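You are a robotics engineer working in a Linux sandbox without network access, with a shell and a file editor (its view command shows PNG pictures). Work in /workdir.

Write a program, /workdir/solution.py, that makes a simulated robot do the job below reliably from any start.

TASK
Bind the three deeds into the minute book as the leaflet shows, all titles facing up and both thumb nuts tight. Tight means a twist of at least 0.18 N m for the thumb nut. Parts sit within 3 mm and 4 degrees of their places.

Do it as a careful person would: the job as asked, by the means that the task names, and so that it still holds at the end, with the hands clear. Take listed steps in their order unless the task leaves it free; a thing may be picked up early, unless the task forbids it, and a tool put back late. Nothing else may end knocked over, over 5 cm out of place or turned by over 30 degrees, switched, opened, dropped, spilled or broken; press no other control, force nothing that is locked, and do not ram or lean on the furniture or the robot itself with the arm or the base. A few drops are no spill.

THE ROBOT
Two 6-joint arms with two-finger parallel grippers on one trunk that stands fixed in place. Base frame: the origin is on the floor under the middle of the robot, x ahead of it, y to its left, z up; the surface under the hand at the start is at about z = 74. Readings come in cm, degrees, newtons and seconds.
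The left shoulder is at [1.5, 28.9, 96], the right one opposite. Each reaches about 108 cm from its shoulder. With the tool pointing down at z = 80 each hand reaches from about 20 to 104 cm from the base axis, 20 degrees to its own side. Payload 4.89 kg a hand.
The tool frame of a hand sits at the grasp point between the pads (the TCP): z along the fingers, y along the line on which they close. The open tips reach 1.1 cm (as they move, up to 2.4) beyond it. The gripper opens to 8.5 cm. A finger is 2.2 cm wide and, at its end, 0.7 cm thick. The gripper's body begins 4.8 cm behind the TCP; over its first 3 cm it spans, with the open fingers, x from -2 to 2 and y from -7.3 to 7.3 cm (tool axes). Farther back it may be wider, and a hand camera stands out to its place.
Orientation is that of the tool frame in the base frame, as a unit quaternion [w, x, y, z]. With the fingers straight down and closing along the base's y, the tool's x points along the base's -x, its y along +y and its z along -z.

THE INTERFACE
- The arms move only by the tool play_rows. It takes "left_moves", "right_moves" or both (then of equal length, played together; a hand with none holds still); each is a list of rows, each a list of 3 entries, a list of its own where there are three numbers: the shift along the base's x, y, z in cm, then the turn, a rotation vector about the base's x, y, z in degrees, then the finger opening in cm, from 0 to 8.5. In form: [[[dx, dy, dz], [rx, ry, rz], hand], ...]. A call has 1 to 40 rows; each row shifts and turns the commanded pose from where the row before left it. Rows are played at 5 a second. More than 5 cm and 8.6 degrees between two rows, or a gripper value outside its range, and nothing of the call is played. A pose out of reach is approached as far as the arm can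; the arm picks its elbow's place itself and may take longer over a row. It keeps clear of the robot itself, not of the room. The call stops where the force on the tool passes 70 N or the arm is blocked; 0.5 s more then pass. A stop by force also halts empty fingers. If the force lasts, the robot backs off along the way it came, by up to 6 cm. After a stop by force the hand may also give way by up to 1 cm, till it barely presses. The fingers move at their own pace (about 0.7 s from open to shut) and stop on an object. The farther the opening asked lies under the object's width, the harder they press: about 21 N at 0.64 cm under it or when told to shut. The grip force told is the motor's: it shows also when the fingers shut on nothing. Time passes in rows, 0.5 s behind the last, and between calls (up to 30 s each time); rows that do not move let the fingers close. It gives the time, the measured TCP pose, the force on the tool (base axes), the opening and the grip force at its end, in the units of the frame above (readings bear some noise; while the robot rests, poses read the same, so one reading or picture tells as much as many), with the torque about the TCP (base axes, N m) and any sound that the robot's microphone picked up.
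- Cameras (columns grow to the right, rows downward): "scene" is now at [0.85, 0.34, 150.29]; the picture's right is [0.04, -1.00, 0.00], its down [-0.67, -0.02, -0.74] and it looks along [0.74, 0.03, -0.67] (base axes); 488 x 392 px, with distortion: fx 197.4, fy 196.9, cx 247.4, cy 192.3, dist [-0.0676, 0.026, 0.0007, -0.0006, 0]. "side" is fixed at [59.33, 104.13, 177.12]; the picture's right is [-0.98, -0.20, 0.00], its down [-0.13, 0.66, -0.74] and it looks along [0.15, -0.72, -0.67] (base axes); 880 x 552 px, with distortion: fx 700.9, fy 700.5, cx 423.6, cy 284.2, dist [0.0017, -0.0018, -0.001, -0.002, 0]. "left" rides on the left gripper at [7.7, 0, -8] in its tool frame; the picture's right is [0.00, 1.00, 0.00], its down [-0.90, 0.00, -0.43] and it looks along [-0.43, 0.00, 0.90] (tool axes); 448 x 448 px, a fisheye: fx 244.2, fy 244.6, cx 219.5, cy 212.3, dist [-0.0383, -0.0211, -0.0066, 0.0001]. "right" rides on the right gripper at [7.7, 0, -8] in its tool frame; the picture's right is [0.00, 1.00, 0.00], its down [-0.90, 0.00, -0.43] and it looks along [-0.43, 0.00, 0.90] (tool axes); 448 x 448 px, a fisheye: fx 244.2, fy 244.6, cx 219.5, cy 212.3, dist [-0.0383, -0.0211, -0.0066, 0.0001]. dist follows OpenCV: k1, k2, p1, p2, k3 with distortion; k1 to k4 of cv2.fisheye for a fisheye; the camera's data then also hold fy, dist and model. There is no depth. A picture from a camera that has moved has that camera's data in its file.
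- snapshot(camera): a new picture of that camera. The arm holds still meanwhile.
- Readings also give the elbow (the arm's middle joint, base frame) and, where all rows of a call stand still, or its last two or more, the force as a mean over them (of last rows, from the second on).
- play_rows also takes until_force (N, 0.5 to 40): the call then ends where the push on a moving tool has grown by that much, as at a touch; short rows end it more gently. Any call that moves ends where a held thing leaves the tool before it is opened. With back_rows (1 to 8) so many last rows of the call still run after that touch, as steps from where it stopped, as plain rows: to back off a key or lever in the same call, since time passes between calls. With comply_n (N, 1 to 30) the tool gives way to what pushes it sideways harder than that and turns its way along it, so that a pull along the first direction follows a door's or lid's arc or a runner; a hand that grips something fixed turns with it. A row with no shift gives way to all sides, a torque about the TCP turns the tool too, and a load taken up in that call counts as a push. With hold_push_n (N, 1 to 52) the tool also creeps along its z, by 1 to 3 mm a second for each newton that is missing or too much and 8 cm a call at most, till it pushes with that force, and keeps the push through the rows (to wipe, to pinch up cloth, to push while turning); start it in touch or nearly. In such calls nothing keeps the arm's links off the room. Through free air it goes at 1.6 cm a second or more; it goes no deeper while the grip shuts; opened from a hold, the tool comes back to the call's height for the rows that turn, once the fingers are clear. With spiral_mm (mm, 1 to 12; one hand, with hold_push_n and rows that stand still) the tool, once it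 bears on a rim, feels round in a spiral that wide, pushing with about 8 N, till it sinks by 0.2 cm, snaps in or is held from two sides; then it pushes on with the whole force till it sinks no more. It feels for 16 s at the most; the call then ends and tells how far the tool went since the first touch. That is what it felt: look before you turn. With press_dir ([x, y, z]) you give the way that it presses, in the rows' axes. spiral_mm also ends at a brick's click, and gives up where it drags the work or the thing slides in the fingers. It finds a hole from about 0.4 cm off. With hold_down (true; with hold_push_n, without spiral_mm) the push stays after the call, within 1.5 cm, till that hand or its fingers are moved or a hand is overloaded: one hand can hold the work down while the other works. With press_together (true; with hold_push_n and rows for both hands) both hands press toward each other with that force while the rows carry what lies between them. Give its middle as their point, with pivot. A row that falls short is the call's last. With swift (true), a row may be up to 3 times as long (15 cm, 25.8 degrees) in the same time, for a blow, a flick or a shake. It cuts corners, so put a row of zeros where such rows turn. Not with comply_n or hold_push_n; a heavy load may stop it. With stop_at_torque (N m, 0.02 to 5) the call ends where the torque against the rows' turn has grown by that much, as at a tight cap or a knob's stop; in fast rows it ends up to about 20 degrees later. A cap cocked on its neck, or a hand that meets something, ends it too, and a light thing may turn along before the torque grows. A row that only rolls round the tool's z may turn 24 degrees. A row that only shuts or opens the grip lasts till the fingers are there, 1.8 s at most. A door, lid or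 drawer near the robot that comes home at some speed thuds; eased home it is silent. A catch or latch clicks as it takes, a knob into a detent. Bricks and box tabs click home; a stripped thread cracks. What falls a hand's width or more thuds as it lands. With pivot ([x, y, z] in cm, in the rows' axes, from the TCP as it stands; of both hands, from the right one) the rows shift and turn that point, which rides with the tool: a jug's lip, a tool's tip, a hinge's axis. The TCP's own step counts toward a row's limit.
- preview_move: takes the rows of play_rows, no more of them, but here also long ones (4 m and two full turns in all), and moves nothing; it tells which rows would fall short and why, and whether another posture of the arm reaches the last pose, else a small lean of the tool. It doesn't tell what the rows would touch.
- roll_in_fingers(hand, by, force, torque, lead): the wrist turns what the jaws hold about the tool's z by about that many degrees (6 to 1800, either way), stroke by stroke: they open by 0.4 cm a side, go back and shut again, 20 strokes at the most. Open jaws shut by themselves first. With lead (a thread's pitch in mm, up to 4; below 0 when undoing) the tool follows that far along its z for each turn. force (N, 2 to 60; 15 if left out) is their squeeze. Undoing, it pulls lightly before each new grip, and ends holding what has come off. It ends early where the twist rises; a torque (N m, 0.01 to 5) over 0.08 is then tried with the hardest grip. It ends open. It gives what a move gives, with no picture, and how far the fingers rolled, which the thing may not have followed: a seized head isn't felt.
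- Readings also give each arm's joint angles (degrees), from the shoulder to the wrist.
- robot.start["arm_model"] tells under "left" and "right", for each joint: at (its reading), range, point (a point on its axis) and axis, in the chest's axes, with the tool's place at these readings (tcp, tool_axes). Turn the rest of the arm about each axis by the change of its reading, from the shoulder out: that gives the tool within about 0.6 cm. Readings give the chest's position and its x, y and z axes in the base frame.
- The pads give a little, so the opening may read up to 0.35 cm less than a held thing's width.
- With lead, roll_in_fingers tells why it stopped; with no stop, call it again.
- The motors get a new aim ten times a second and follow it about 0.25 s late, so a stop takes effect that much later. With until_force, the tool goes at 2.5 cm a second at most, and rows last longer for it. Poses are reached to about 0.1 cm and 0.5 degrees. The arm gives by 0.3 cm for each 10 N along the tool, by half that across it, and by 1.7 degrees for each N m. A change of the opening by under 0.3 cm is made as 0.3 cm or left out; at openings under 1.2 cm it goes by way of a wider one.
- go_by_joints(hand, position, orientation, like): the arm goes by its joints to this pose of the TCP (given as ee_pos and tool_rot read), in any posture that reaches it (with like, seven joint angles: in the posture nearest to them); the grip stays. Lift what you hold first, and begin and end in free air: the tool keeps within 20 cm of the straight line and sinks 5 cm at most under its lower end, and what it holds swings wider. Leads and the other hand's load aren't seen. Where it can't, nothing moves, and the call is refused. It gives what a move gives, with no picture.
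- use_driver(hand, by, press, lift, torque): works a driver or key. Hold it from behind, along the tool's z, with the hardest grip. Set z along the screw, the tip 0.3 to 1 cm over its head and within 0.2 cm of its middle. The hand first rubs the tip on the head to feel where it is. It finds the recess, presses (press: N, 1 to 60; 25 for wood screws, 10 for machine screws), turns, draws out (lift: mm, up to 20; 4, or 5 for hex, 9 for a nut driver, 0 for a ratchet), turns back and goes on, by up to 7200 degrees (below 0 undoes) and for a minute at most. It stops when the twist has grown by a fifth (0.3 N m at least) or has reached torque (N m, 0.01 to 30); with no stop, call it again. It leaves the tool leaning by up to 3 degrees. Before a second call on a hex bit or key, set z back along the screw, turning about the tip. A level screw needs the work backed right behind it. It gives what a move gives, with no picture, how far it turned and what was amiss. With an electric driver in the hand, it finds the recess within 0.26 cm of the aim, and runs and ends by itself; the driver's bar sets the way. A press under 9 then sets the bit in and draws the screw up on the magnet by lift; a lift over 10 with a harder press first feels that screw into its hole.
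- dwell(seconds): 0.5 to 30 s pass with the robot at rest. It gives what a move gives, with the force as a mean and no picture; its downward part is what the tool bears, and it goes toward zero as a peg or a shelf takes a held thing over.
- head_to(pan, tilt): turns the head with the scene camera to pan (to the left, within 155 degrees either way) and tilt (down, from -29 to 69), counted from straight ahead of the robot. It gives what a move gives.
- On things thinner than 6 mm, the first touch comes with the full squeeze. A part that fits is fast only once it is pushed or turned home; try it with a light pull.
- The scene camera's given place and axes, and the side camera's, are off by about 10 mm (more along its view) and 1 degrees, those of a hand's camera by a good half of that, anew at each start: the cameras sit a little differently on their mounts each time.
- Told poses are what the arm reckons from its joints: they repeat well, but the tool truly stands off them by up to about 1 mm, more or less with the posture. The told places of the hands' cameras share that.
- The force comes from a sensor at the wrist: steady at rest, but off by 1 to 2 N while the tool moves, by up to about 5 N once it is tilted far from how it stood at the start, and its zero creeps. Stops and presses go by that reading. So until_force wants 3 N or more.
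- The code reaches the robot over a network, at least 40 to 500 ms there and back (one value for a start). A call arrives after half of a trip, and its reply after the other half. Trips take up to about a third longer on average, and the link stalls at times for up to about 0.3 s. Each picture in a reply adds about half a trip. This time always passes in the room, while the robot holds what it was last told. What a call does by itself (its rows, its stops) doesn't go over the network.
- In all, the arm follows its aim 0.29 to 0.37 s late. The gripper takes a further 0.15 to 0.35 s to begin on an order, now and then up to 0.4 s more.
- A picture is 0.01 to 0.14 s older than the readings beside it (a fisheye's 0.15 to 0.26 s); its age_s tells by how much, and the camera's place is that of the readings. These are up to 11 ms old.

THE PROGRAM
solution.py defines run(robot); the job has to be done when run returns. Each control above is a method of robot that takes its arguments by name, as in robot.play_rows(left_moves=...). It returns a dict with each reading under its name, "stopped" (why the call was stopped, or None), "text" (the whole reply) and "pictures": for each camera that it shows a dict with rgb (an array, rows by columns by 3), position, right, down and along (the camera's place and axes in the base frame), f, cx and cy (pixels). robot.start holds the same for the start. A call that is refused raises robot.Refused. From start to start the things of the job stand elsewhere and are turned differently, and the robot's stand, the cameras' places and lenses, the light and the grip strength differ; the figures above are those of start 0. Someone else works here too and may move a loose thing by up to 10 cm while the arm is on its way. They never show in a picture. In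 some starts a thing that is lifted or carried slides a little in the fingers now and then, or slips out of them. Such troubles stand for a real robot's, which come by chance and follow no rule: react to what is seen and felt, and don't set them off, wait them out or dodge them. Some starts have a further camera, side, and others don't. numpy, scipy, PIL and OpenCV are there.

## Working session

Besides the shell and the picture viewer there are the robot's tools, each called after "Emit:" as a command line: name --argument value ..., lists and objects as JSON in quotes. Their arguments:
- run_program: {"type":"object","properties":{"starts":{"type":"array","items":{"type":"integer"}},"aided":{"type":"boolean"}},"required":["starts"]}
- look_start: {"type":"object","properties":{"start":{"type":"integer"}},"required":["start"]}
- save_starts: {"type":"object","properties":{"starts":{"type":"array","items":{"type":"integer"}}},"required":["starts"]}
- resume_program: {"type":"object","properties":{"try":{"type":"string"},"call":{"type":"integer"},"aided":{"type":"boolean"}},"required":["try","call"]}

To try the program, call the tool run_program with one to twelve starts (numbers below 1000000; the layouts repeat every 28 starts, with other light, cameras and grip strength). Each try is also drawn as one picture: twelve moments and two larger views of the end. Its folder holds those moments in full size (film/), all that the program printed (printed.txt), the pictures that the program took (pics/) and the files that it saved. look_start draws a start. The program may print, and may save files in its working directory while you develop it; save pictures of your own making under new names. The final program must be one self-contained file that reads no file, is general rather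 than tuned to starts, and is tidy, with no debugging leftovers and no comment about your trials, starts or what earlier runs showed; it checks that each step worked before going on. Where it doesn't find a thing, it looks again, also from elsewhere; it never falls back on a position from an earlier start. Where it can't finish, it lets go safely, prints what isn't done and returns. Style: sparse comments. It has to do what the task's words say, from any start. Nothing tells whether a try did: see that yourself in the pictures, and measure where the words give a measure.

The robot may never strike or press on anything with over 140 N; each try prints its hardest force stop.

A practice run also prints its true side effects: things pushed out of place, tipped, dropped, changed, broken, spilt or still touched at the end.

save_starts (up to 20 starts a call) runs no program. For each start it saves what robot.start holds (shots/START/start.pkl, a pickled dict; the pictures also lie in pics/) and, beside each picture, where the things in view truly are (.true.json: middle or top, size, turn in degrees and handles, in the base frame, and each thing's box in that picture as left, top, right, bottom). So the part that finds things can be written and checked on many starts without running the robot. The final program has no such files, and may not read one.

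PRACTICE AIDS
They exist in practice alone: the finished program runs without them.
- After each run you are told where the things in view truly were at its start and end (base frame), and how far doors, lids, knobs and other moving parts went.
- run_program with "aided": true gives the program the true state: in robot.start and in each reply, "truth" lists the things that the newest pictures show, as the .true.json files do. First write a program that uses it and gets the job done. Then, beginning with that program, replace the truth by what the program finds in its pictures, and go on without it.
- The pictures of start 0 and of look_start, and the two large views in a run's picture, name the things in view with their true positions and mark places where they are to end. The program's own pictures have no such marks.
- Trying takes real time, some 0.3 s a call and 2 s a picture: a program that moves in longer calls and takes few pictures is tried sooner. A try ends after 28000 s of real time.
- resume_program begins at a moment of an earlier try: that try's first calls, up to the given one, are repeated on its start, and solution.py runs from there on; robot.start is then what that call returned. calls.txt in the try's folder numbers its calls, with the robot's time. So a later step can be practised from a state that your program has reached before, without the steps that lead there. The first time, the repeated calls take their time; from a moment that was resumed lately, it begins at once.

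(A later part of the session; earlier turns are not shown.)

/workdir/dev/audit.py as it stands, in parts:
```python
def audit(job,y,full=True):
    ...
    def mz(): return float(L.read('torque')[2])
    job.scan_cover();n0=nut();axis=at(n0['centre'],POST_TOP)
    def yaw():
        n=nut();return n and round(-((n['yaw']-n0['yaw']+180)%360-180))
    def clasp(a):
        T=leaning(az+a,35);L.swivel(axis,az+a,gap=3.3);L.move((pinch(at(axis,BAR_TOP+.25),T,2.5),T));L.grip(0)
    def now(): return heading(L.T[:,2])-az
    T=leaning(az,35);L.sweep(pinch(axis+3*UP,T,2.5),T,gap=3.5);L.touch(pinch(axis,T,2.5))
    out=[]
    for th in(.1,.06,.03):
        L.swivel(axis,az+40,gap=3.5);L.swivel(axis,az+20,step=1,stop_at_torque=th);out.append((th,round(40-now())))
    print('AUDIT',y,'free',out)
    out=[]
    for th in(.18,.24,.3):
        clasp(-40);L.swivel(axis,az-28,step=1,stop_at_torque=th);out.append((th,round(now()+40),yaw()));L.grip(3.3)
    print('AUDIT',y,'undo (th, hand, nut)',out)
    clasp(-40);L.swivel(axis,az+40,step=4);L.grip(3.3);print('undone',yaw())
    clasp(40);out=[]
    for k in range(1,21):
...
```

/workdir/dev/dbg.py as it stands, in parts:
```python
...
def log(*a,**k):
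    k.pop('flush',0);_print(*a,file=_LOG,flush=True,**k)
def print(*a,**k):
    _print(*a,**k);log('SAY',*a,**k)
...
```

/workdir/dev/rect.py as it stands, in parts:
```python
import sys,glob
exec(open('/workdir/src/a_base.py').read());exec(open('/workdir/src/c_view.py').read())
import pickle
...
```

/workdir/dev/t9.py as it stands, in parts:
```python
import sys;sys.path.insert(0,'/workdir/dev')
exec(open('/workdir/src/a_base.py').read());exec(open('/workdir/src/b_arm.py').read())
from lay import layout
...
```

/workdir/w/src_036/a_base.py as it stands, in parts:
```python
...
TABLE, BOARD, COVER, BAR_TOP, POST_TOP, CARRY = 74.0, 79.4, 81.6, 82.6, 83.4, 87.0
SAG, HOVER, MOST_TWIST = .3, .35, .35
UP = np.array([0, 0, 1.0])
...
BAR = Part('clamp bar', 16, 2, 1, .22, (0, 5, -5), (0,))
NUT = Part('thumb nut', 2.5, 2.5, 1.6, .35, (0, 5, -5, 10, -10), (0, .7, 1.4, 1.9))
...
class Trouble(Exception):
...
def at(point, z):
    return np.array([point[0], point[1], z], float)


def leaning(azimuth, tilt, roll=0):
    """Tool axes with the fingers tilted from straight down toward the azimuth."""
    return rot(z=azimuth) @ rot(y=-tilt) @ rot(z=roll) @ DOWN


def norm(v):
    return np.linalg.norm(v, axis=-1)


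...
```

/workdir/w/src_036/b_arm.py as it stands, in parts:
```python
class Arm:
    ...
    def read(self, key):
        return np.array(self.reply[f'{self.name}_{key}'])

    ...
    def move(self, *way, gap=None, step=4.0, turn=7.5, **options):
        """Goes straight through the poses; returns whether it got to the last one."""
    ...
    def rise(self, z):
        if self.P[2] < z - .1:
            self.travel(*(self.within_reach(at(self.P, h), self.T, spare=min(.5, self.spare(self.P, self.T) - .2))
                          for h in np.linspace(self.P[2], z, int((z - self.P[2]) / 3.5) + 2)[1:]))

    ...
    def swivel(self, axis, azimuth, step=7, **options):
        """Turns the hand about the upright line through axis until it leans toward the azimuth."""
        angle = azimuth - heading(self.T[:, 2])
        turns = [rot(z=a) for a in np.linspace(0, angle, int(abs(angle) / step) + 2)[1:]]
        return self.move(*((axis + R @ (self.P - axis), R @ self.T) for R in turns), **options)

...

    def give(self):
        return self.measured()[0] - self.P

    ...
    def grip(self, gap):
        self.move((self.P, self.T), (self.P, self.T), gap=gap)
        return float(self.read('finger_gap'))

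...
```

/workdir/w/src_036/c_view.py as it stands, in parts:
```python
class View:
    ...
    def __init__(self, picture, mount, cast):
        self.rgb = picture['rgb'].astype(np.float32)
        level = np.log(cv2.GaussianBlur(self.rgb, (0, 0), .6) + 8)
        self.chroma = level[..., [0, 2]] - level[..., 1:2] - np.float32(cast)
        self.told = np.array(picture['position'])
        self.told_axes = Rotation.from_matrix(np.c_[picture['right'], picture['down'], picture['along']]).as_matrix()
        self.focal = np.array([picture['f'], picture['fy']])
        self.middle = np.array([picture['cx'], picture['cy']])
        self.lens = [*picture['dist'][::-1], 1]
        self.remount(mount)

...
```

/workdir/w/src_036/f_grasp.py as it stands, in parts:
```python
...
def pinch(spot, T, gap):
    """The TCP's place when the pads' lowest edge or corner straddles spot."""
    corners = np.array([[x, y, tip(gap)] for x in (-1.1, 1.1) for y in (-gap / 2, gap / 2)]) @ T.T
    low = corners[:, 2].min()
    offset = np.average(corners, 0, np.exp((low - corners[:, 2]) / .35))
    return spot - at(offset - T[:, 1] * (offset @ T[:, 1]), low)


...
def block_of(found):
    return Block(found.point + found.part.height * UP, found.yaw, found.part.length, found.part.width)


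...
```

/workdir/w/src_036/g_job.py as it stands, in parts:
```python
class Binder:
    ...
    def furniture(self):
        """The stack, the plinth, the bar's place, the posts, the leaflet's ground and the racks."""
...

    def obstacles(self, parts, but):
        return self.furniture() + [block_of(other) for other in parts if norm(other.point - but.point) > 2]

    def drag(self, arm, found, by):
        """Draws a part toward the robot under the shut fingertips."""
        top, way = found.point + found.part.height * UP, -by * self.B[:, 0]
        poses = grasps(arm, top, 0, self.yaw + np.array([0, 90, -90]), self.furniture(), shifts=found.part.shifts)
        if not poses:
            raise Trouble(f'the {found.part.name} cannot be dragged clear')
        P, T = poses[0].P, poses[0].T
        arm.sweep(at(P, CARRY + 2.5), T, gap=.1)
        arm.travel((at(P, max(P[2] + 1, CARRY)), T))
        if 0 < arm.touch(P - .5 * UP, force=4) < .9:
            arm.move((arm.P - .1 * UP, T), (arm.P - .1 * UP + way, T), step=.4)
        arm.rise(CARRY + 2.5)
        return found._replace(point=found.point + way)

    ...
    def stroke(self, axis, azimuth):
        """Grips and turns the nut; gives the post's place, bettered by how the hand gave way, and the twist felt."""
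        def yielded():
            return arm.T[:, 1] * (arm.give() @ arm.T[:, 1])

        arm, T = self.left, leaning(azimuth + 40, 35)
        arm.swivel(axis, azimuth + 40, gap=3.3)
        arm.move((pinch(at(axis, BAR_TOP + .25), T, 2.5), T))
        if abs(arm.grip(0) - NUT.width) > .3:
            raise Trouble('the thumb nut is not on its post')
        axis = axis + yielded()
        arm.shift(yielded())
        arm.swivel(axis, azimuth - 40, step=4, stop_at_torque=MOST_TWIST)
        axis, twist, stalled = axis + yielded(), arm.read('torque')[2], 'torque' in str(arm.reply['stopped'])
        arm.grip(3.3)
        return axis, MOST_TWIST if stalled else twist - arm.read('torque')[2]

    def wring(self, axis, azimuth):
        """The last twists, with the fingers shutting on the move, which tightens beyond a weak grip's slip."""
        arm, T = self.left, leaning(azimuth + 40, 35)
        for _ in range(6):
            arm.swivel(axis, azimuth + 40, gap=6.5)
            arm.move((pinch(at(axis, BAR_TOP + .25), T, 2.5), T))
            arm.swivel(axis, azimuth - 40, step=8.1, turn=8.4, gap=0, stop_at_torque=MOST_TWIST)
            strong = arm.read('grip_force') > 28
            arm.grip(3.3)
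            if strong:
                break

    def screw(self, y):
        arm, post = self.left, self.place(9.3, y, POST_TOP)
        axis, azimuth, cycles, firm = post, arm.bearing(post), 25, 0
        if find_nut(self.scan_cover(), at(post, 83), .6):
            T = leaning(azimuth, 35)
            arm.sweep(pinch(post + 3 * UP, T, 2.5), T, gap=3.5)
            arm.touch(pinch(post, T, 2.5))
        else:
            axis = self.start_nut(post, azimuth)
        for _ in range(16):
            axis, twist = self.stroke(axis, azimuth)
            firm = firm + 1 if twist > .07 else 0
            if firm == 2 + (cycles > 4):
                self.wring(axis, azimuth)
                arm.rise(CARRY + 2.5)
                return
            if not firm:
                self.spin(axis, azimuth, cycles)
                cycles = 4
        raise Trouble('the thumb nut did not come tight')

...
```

```bash
cd /workdir && python3 - <<'E'
s=open('src/g_job.py').read()
old=s[s.index('    def wring(self'):s.index('    def screw(self')]
new='''    def wring(self, axis, azimuth):
        """Twists until the nut has twice stalled the hand. Shutting the fingers on the move gets more from a weak grip."""
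        arm, T, stalls = self.left, leaning(azimuth + 40, 35), 0
        for twist in [MOST_TWIST] * 7 + [LEAST_TWIST] * 7:
            arm.swivel(axis, azimuth + 40, gap=6.5)
            arm.move((pinch(at(axis, BAR_TOP + .25), T, NUT.width), T))
            arm.swivel(axis, azimuth - 40, step=8.1, turn=8.4, gap=0, stop_at_torque=twist)
            stalls += arm.stalled()
            arm.grip(3.3)
            if stalls == 2:
                return
        raise Trouble('the thumb nut slips in the fingers before it is tight')

'''
s=s.replace(old,new)
s=s.replace("""arm.read('torque')[2], 'torque' in str(arm.reply['stopped'])""","""arm.read('torque')[2], arm.stalled()""")
open('src/g_job.py','w').write(s)
s=open('src/a_base.py').read()
s=s.replace("SAG, HOVER, MOST_TWIST = .3, .35, .35","SAG, HOVER = .3, .35\nLEAST_TWIST, MOST_TWIST = .2, .35")
open('src/a_base.py','w').write(s)
s=open('src/b_arm.py').read()
s=s.replace('''    def give(self):''','''    def stalled(self):
        return 'torque' in str(self.reply['stopped'])

    def give(self):''')
open('src/b_arm.py','w').write(s)
E
for r in 213 221 212 216 220; do echo == $r; grep -B7 "^SAY the" runs/037_start$r/log.txt | sed 's/dR \[[^]]*\]//; s/M \[[^]]*\]//; s/np.float32//' | cut -c1-150 | grep -v "^LOOK" | grep "STEP\|SAY\|FIND\|NOTOK\|g 0.0"; done | head -70; grep -h "STEP tip_over\|STEP drag\|fit_board" runs/037*/log.txt | cut -c1-150
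```

```text
== 213
FIND find_nut Found(point=([66.17, 10.87, 74.  ]), yaw=0, score=(0.9978578), part=thumb nut) 0.2s
STEP seize left thumb nut t=319
  t=329 l [66.22 10.88 76.56] dP [ 0.05  0.01 -0.01]  F [0.8, 0.2, 0.2]  g 0.0 26.5
SAY the thumb nut was missed; trying again
  t=662 l [81.73  0.26 87.68] dP [0. 0. 0.]  F [0.6, -0.5, -0.4]  g 0.0 27.1 NOTOK q [ 23  49   0  75 157 102  18] stopped in row 1 (left hand): the h
SAY the left arm did not get through (stopped in row 1 (left hand): the held thing left the tool; the commanded pose is now the measured one); trying 
STEP seize left thumb nut t=679
  t=688 l [90.21  6.04 87.58] dP [0. 0. 0.]  F [0.1, -0.6, 0.2]  g 0.0 27.1 NOTOK q [ 17  55   0  63 152  98  12] stopped in row 7 (left hand): the he
SAY the left arm did not get through (stopped in row 7 (left hand): the held thing left the tool; the commanded pose is now the measured one); trying 
== 221
FIND find_bar Found(point=([66.22, 17.75, 74.  ]), yaw=(102.5), score=(1.206779242996837), part=clamp bar) 0.1s
STEP seize left clamp bar t=441
  t=451 l [66.26 17.64 76.71] dP [0.01 0.01 0.01]  F [0.0, 0.5, 1.5]  g 0.0 23.2
SAY the clamp bar was missed; trying again
== 212
FIND find_plate yellow deed Found(point=([ 87.96, -20.44,  96.  ]), yaw=(19.5), score=(0.981913816321643), part=None) 0.1s
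STEP draw_nearer right yellow deed None t=61
  t=72 r [ 83.25 -22.05 113.61] dP [0. 0. 0.]  F [0.5, -0.1, -0.4]  g 0.0 25.3 NOTOK q [  5  53   0  12  63  90 -15] stopped in row 8 (right hand): th
SAY the right arm did not get through (stopped in row 8 (right hand): the held thing left the tool; the commanded pose is now the measured one); tryin
FIND find_plate green deed Found(point=([93.53, 44.38, 96.  ]), yaw=(-12.5), score=(0.9788498466973913), part=None) 0.1s
STEP draw_nearer left green deed None t=149
  t=159 l [ 92.28  44.68 105.41] dP [0. 0. 0.]  F [-0.5, 0.2, 0.1]  g 0.0 26.0 NOTOK q [-11  59   0  14  76  89 -24] stopped in row 5 (left hand): the
SAY the left arm did not get through (stopped in row 5 (left hand): the held thing left the tool; the commanded pose is now the measured one); trying 
FIND find_plate green deed Found(point=([93.45, 44.39, 96.  ]), yaw=(-12.5), score=(0.9846662629344606), part=None) 0.1s
STEP draw_nearer left green deed None t=168
  t=179 l [ 92.01  44.69 106.04] dP [0. 0. 0.]  F [-0.1, -0.2, 0.5]  g 0.0 25.5 NOTOK q [-11  58   0  14  76  89 -24] stopped in row 5 (left hand): th
SAY the left arm did not get through (stopped in row 5 (left hand): the held thing left the tool; the commanded pose is now the measured one); trying 
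== 216
  t=400 r [ 80.42 -10.25  87.02] dP [0. 0. 0.]  F [0.0, -0.4, 0.4]  g 0.0 20.1 NOTOK q [ 12  44   0  75 133  85 -17] stopped in row 6 (right hand): th
SAY the right arm did not get through (stopped in row 6 (right hand): the held thing left the tool; the commanded pose is now the measured one); tryin
STEP seize left thumb nut t=783
  t=793 l [81.81 13.46 87.6 ] dP [0. 0. 0.]  F [1.6, -0.1, 0.7]  g 0.0 17.8 NOTOK q [ 16  44   0  85 161 105  22] stopped in row 1 (left hand): the he
SAY the left arm did not get through (stopped in row 1 (left hand): the held thing left the tool; the commanded pose is now the measured one); trying 
== 220
FIND find_plate red cover Found(point=([81.86, 49.19, 97.  ]), yaw=(-12.0), score=(0.9653599562743885), part=None) 0.1s
STEP draw_nearer left red cover None t=246
  t=255 l [ 81.87  49.25 107.61] dP [0. 0. 0.]  F [-0.5, 0.2, -2.1]  g 0.0 19.6 NOTOK q [-16  37   0  50  87  90 -28] stopped in row 5 (left hand): th
SAY the left arm did not get through (stopped in row 5 (left hand): the held thing left the tool; the commanded pose is now the measured one); trying 
FIND find_plate red cover Found(point=([81.79, 49.34, 97.  ]), yaw=(-11.5), score=(0.958848757914199), part=None) 0.1s
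STEP draw_nearer left red cover None t=263
  t=273 l [ 81.81  49.27 107.45] dP [0. 0. 0.]  F [-0.6, 1.1, -1.2]  g 0.0 22.2 NOTOK q [-16  38   0  50  87  90 -27] stopped in row 5 (left hand): th
SAY the left arm did not get through (stopped in row 5 (left hand): the held thing left the tool; the commanded pose is now the measured one); trying 
FIND fit_board (Found(point=([84.28,  1.87, 79.4 ]), yaw=(-7.165411825719308), score=(0.8461538461538461), part=None), ([-0.35, -0.07,  0.52, -0.15,  
FIND fit_board (Found(point=([84.2 ,  1.78, 79.4 ]), yaw=(-7.375723660478302), score=(0.9110576923076923), part=None), ([-0.02,  0.59,  0.35,  0.6 , -
STEP drag right clamp bar 3.5 t=396
FIND fit_board (Found(point=([79.22, 19.77, 79.4 ]), yaw=(6.1698929973575805), score=(0.9927884615384616), part=None), ([-0.29,  0.24, -0.95, -0.09,  
FIND fit_board (Found(point=([79.19, 19.77, 79.4 ]), yaw=(6.082934572588194), score=(0.9831730769230769), part=None), ([ 0.07, -0.16, -1.48,  0.27, -0
FIND fit_board (Found(point=([89.48, 17.19, 79.4 ]), yaw=(-4.04295346421261), score=(0.9879807692307693), part=None), ([ 0.21, -0.08, -0.25, -0.58, -0
FIND fit_board (Found(point=([89.46, 17.2 , 79.4 ]), yaw=(-4.507506156625435), score=(0.9783653846153846), part=None), ([ 0.24, -0.4 ,  0.2 ,  0.1 , -
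FIND fit_board (Found(point=([82.53,  3.75, 79.4 ]), yaw=(-4.389418305804545), score=(0.9543269230769231), part=None), ([-0.04, -0.11,  0.24, -0.67,  
FIND fit_board (Found(point=([82.54,  3.82, 79.4 ]), yaw=(-4.608147557863854), score=(0.9350961538461539), part=None), ([ 0.57, -0.28,  0.85, -0.55, -
STEP drag left clamp bar 3.5 t=428
FIND fit_board (Found(point=([82.78, 24.02, 79.4 ]), yaw=(-1.0365118561175861), score=(0.9855769230769231), part=None), ([-0.02, -0.69, -0.95,  0.31, 
FIND fit_board (Found(point=([82.81, 24.03, 79.4 ]), yaw=(-1.5652524021563978), score=(0.9903846153846154), part=None), ([-0.58,  0.38, -1.41,  0.14, 
STEP drag left clamp bar 3.5 t=493
STEP tip_over tipped nut 80.00000000000001 t=756
FIND fit_board (Found(point=([80.99, 17.79, 79.4 ]), yaw=(5.999547332556002), score=(0.8341346153846154), part=None), ([-0.58, -0.18,  0.02, -1.02,  0
FIND fit_board (Found(point=([81.24, 17.76, 79.4 ]), yaw=(6.00440781403421), score=(0.9543269230769231), part=None), ([ 0.11,  0.29,  0.39,  0.17, -0.
FIND fit_board (Found(point=([83.59, 17.64, 79.4 ]), yaw=(-0.6289626611800309), score=(0.9855769230769231), part=None), ([ 0.04,  0.35, -0.39, -0.12, 
FIND fit_board (Found(point=([83.46, 17.65, 79.4 ]), yaw=(-0.9201559944066222), score=(0.9831730769230769), part=None), ([ 0.45, -0.04,  0.01,  0.11, 
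FIND fit_board (Found(point=([85.34, 11.71, 79.4 ]), yaw=(-0.6697232424196681), score=(0.8389423076923077), part=None), ([-0.7 ,  0.05,  0.64, -0.24, 
FIND fit_board (Found(point=([85.29, 11.64, 79.4 ]), yaw=(-0.6707730365791642), score=(0.9543269230769231), part=None), ([-0.5 , -0.23, -1.41, -0.19, 
STEP drag left clamp bar 3.5 t=442
FIND fit_board (Found(point=([83.54,  1.6 , 79.4 ]), yaw=(-5.398880989955051), score=(0.9831730769230769), part=None), ([-0.01,  0.24, -0.49, -0.56,  
FIND fit_board (Found(point=([83.59,  1.54, 79.4 ]), yaw=(-6.206907304161638), score=(0.9735576923076923), part=None), ([ 0.17,  0.15, -1.4 , -0.37, -
FIND fit_board (Found(point=([82.34,  5.56, 79.4 ]), yaw=(-5.875154527589048), score=(0.9903846153846154), part=None), ([ 0.01, -0.24, -0.58, -0.36, -
FIND fit_board (Found(point=([82.4 ,  5.49, 79.4 ]), yaw=(-5.747596633280334), score=(0.9879807692307693), part=None), ([ 0.37, -0.09,  0.51,  0.19,  
STEP drag right clamp bar 3.5 t=446
FIND fit_board (Found(point=([86.3 ,  3.99, 79.4 ]), yaw=(-4.763583377075102), score=(0.9903846153846154), part=None), ([ 0.19,  0.22, -0.1 ,  0.05,  
FIND fit_board (Found(point=([86.4 ,  4.13, 79.4 ]), yaw=(-5.143629367340144), score=(0.9759615384615384), part=None), ([ 0.27,  0.26, -0.75, -0.02,  
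STEP drag right clamp bar 3.5 t=433
FIND fit_board (Found(point=([79.44, 28.7 , 79.4 ]), yaw=(1.1599431431829095), score=(0.9903846153846154), part=None), ([ 0.34, -0.73, -1.18, -0.03,  
FIND fit_board (Found(point=([79.46, 28.63, 79.4 ]), yaw=(0.9951771821975604), score=(0.9855769230769231), part=None), ([-0.29,  0.41, -0.85,  0.44,  
STEP drag left clamp bar 3.5 t=505
```

```bash
cd /workdir && for r in 224 222; do grep -B14 -A14 "STEP drag" runs/037_start$r/log.txt | sed 's/dR \[[^]]*\]//; s/M \[[^]]*\]//; s/np.float32//' | cut -c1-150 | grep -v "^LOOK"; done; python3 - <<'E'
import glob,re
for f in sorted(glob.glob('/workdir/runs/0[23]*/log.txt')+glob.glob('/workdir/runs/02[0-5]*/printed.txt')):
    last=None;step=''
    for l in open(f):
        if l.startswith('STEP') and l.split()[1] in('lay','take','seize'): step=l.split('t=')[0][5:]
        m=re.match(r'  t=(\d+) (.) \[ *(\S+) +(\S+) +(\S+?) *\].* g ([\d.]+) ([\d.]+)',l)
        if not m: continue
        t,h,x,y,z,g,F=m.groups();p=[float(x),float(y),float(z)]
        if 'held thing' in l and last: print(f.split('/')[-2],step,'dt',int(t)-last[0],'d',[round(a-b,1) for a,b in zip(p,last[1])])
        if float(F)>10 and float(g)>.1: last=last or (int(t),p)
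        else: last=None
E
```

```text
FIND find_nut Found(point=([85.59, -6.94, 81.6 ]), yaw=0, score=(1.0), part=thumb nut) 0.2s
FIND find_nut Found(point=([86.23,  0.38, 81.6 ]), yaw=0, score=(0.97947115), part=thumb nut) 0.2s
FIND find_bar None 0.6s
  t=417 l [ 79.17  24.75 114.34] dP [ 0.   -0.   -0.02]  F [0.1, -0.2, 0.7]  g 8.53 0.0
FIND find_bar Found(point=([67.44, 12.73, 74.  ]), yaw=(84.0), score=(0.7814786583783807), part=clamp bar) 6.0s
FIND find_nut None 0.0s
FIND find_bar Found(point=([68.6 , 10.85, 74.  ]), yaw=(85.0), score=(0.14431481780811756), part=clamp bar) 0.9s
STEP fetch clamp bar t=417
  t=428 l [ 54.93  49.95 111.98] dP [-0.07 -0.05 -0.02]  F [0.5, -0.5, 0.9]  g 8.53 0.0
  t=433 r [68.21 20.3  90.06] dP [-0.03 -0.09  0.06]  F [-0.8, -0.4, -0.6]  g 2.95 0.0
FIND find_bar Found(point=([67.51, 12.88, 74.  ]), yaw=(85.0), score=(0.9210149178657107), part=clamp bar) 0.1s
STEP drag right clamp bar 3.5 t=433
  t=438 r [67.45 12.91 89.47] dP [-0.06  0.03 -0.03]  F [-0.6, -0.7, -0.8]  g 0.0 19.8
  t=439 r [67.43 12.86 86.95] dP [-0.08 -0.02 -0.05]  F [-0.9, -0.5, -0.3]  g 0.0 19.8
  t=444 r [67.46 12.92 77.44] dP [0. 0. 0.]  F [-0.4, -1.3, 1.8]  g 0.0 20.3 NOTOK q [ 32  58   0  58 116  90  37] stopped in row 21 (right hand): the
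  t=447 r [63.99 13.17 77.44] dP [ 0.02 -0.05  0.1 ]  F [0.7, -1.0, 1.2]  g 0.0 15.3
  t=449 r [63.91 13.15 89.52] dP [-0.06 -0.07  0.02]  F [-0.7, -0.5, -0.9]  g 0.0 20.1
  t=452 r [64.65 20.84 89.98] dP [-0.04 -0.01 -0.02]  F [-0.7, -0.7, -1.2]  g 3.0 0.0
FIND find_bar Found(point=([64.56, 13.07, 74.  ]), yaw=(84.5), score=(0.8846432642665288), part=clamp bar) 0.1s
STEP seize right clamp bar t=452
  t=454 r [64.51 12.94 89.5 ] dP [-0.05 -0.13 -0.  ]  F [0.0, -0.4, 0.2]  g 3.0 0.1
  t=455 r [64.55 12.99 87.02] dP [-0.01 -0.08  0.02]  F [-0.1, -0.5, -0.7]  g 3.0 0.0
  t=460 r [64.52 12.99 76.47] dP [-0.04 -0.08 -0.02]  F [-0.9, -0.9, -0.3]  g 3.0 0.0
  t=462 r [64.51 12.99 76.48] dP [-0.05 -0.08 -0.01]  F [-1.0, -0.4, -0.2]  g 2.0 24.7
  t=463 r [64.54 12.98 89.51] dP [-0.02 -0.09  0.01]  F [-0.6, -0.8, -1.5]  g 2.0 25.0
FIND find_nut Found(point=([83.17,  9.57, 81.6 ]), yaw=0, score=(1.0), part=thumb nut) 0.2s
FIND find_nut Found(point=([81.69,  2.17, 81.6 ]), yaw=0, score=(0.9830392), part=thumb nut) 0.2s
FIND find_bar None 0.6s
  t=430 l [ 75.42  26.37 114.36] dP [-0.08  0.04  0.  ]  F [0.5, 0.6, 0.8]  g 8.51 0.2
FIND find_bar Found(point=([65.82,  6.1 , 74.  ]), yaw=(77.5), score=(0.868048487541011), part=clamp bar) 6.1s
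FIND find_nut None 0.0s
FIND find_bar Found(point=([67.92,  9.75, 74.  ]), yaw=(78.0), score=(0.13652816990021358), part=clamp bar) 1.0s
STEP fetch clamp bar t=430
  t=440 l [ 54.95  50.03 111.94] dP [-0.05  0.03 -0.06]  F [0.9, -0.3, 1.1]  g 8.51 0.1
  t=446 r [67.52 13.54 90.09] dP [ 0.04 -0.08  0.09]  F [-0.2, 0.1, -0.1]  g 3.01 0.1
FIND find_bar Found(point=([66.07,  6.1 , 74.  ]), yaw=(78.0), score=(1.2187548292313723), part=clamp bar) 0.1s
STEP drag right clamp bar 3.5 t=446
  t=450 r [65.98  6.13 89.43] dP [-0.09  0.03 -0.07]  F [0.2, 0.8, 0.4]  g 0.0 35.5
  t=452 r [66.02  6.13 87.03] dP [-0.05  0.03  0.03]  F [0.0, 0.5, 0.6]  g 0.0 35.9
  t=457 r [66.05  6.16 77.5 ] dP [0. 0. 0.]  F [-0.4, 0.3, 1.6]  g 0.0 34.2 NOTOK q [ 29  51   0  72 123  90  34] stopped in row 21 (right hand): the 
  t=460 r [62.49  6.49 77.52] dP [-0.08 -0.02  0.12]  F [0.7, 0.0, 3.0]  g 0.0 33.8
  t=461 r [62.56  6.44 89.49] dP [-0.01 -0.07 -0.01]  F [0.4, 0.2, -0.3]  g 0.0 35.3
  t=465 r [64.18 13.94 90.05] dP [-0.01 -0.05  0.05]  F [0.2, 0.2, 0.5]  g 3.01 0.0
FIND find_bar Found(point=([62.8 ,  6.47, 74.  ]), yaw=(79.5), score=(1.2421088669271563), part=clamp bar) 0.1s
STEP seize right clamp bar t=465
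  t=466 r [62.76  6.37 89.47] dP [-0.04 -0.1  -0.03]  F [0.2, 0.3, 0.2]  g 3.01 0.1
  t=468 r [62.76  6.44 86.99] dP [-0.04 -0.03 -0.01]  F [0.7, 0.4, 0.2]  g 3.01 0.1
  t=473 r [62.76  6.47 76.48] dP [-0.04  0.   -0.01]  F [-0.5, 0.1, 3.0]  g 3.01 0.1
  t=475 r [62.76  6.46 76.55] dP [-0.04 -0.01  0.06]  F [-0.6, 0.5, 1.4]  g 2.0 43.5
  t=476 r [62.79  6.4  89.51] dP [-0.01 -0.07  0.01]  F [0.5, 0.4, -1.0]  g 2.0 43.4
032_start116 lay red cover  dt 2 d [-0.4, -0.0, 10.8]
032_start116 take left thumb nut  dt 2 d [-0.0, -0.0, 5.1]
032_start123 lay red cover  dt 2 d [-2.2, 0.4, 11.4]
032_start123 take left clamp bar  dt 1 d [-0.1, -0.0, 11.4]
032_start125 lay green deed  dt 2 d [0.0, 0.0, 12.8]
032_start125 lay green deed  dt 2 d [-0.0, -0.0, 12.3]
032_start125 take left thumb nut  dt 1 d [0.0, 0.0, 5.1]
032_start128 lay blue deed  dt 1 d [-1.2, -0.4, 11.6]
032_start130 take left thumb nut  dt 4 d [0.4, 5.1, 12.9]
032_start130 take left clamp bar  dt 2 d [-0.0, -0.0, 10.5]
033_start0 take left thumb nut  dt 3 d [-7.4, 13.5, 4.9]
033_start17 lay blue deed  dt 2 d [0.0, -0.0, 11.0]
033_start17 take left thumb nut  dt 1 d [-0.1, 0.0, 12.7]
033_start7 lay green deed  dt 2 d [-0.0, -0.0, 11.5]
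033_start7 take left thumb nut  dt 5 d [-0.3, -3.3, 1.4]
037_start212 lay yellow deed  dt 3 d [-4.7, -1.7, 18.6]
037_start212 lay green deed  dt 2 d [-1.3, 0.4, 10.4]
037_start212 lay green deed  dt 2 d [-1.5, 0.3, 11.0]
037_start213 seize left thumb nut  dt 3 d [8.7, 6.0, 3.2]
037_start216 seize right thumb nut  dt 4 d [0.9, 9.8, 10.2]
037_start220 lay red cover  dt 1 d [-0.0, -0.0, 11.6]
037_start220 lay red cover  dt 1 d [0.0, 0.0, 11.4]
```

```bash
cd /workdir && python3 - <<'E'
s=open('src/g_job.py').read()
old=s[s.index('    def obstacles(self'):s.index('    def drag(self')]
new='''    def obstacles(self, parts, but):
        others = [found for found in parts if norm(found.point - but.point) > 2 and not found.part is but.part is BAR]
        return self.furniture() + [block_of(found) for found in others]

'''
s=s.replace(old,new)
open('src/g_job.py','w').write(s)
s=open('dev/audit.py').read()
a=s.index("    out=[]\n    for th in(.1,.06,.03)")
s=s[:a]+'''    clasp(-40);L.swivel(axis,az+40,step=4);L.grip(3.3);a=yaw()
    for k in range(4):
        if a<-35: break
        L.swivel(axis,az-40,gap=6.5);L.swivel(axis,az+40,step=8.1,turn=8.4,gap=0);L.grip(3.3);a=yaw()
    out=[('undone',a)]
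    clasp(40)
    if a<-45: L.swivel(axis,az+40+a+45,step=4);L.grip(3.3);clasp(40)
    rec=[]
    while now()>-38:
        L.swivel(axis,az+now()-3,step=3.1);y_=yaw() if len(rec)%3==0 else None;rec.append((now(),mz(),y_))
        if y_ is not None and y_>=0: break
    L.grip(3.3);base=[]
    for h in np.linspace(rec[-1][0],40,8): L.swivel(axis,az+h);L.grip(3.3);base.append((h,mz()))
    b=np.polyfit(*np.array(base).T,2)
    print('AUDIT',y,out,' '.join(('[%d]'%y_ if y_ is not None else '')+'%.2f'%(m-np.polyval(b,h)) for h,m,y_ in rec))
    L.rise(CARRY+2.5)

_run=run;_init=Binder.__init__
def _keep(s,r): global JOB;_init(s,r);JOB=s
Binder.__init__=_keep
def run(robot):
    _run(robot);print('END',[(t['name'][:6],t['centre']) for t in TRUTH.values() if t['name'].split()[0] in('yellow','green','blue','red','clamp')])
    for y in(-4,4):
        try: audit(JOB,y)
        except Exception as e: print('audit failed',repr(e));JOB.left.grip(3.5);JOB.left.rise(92)
'''
open('dev/audit2.py','w').write(s)
E
dev/build.sh dev/audit2.py; python3 dev/fake.py 0 | tail -3
```

```text
1246 solution.py
    withdraw 6s cpu 0.0
The deeds are bound and both nuts are tight.
t 598 calls 257 pics 47 []
```

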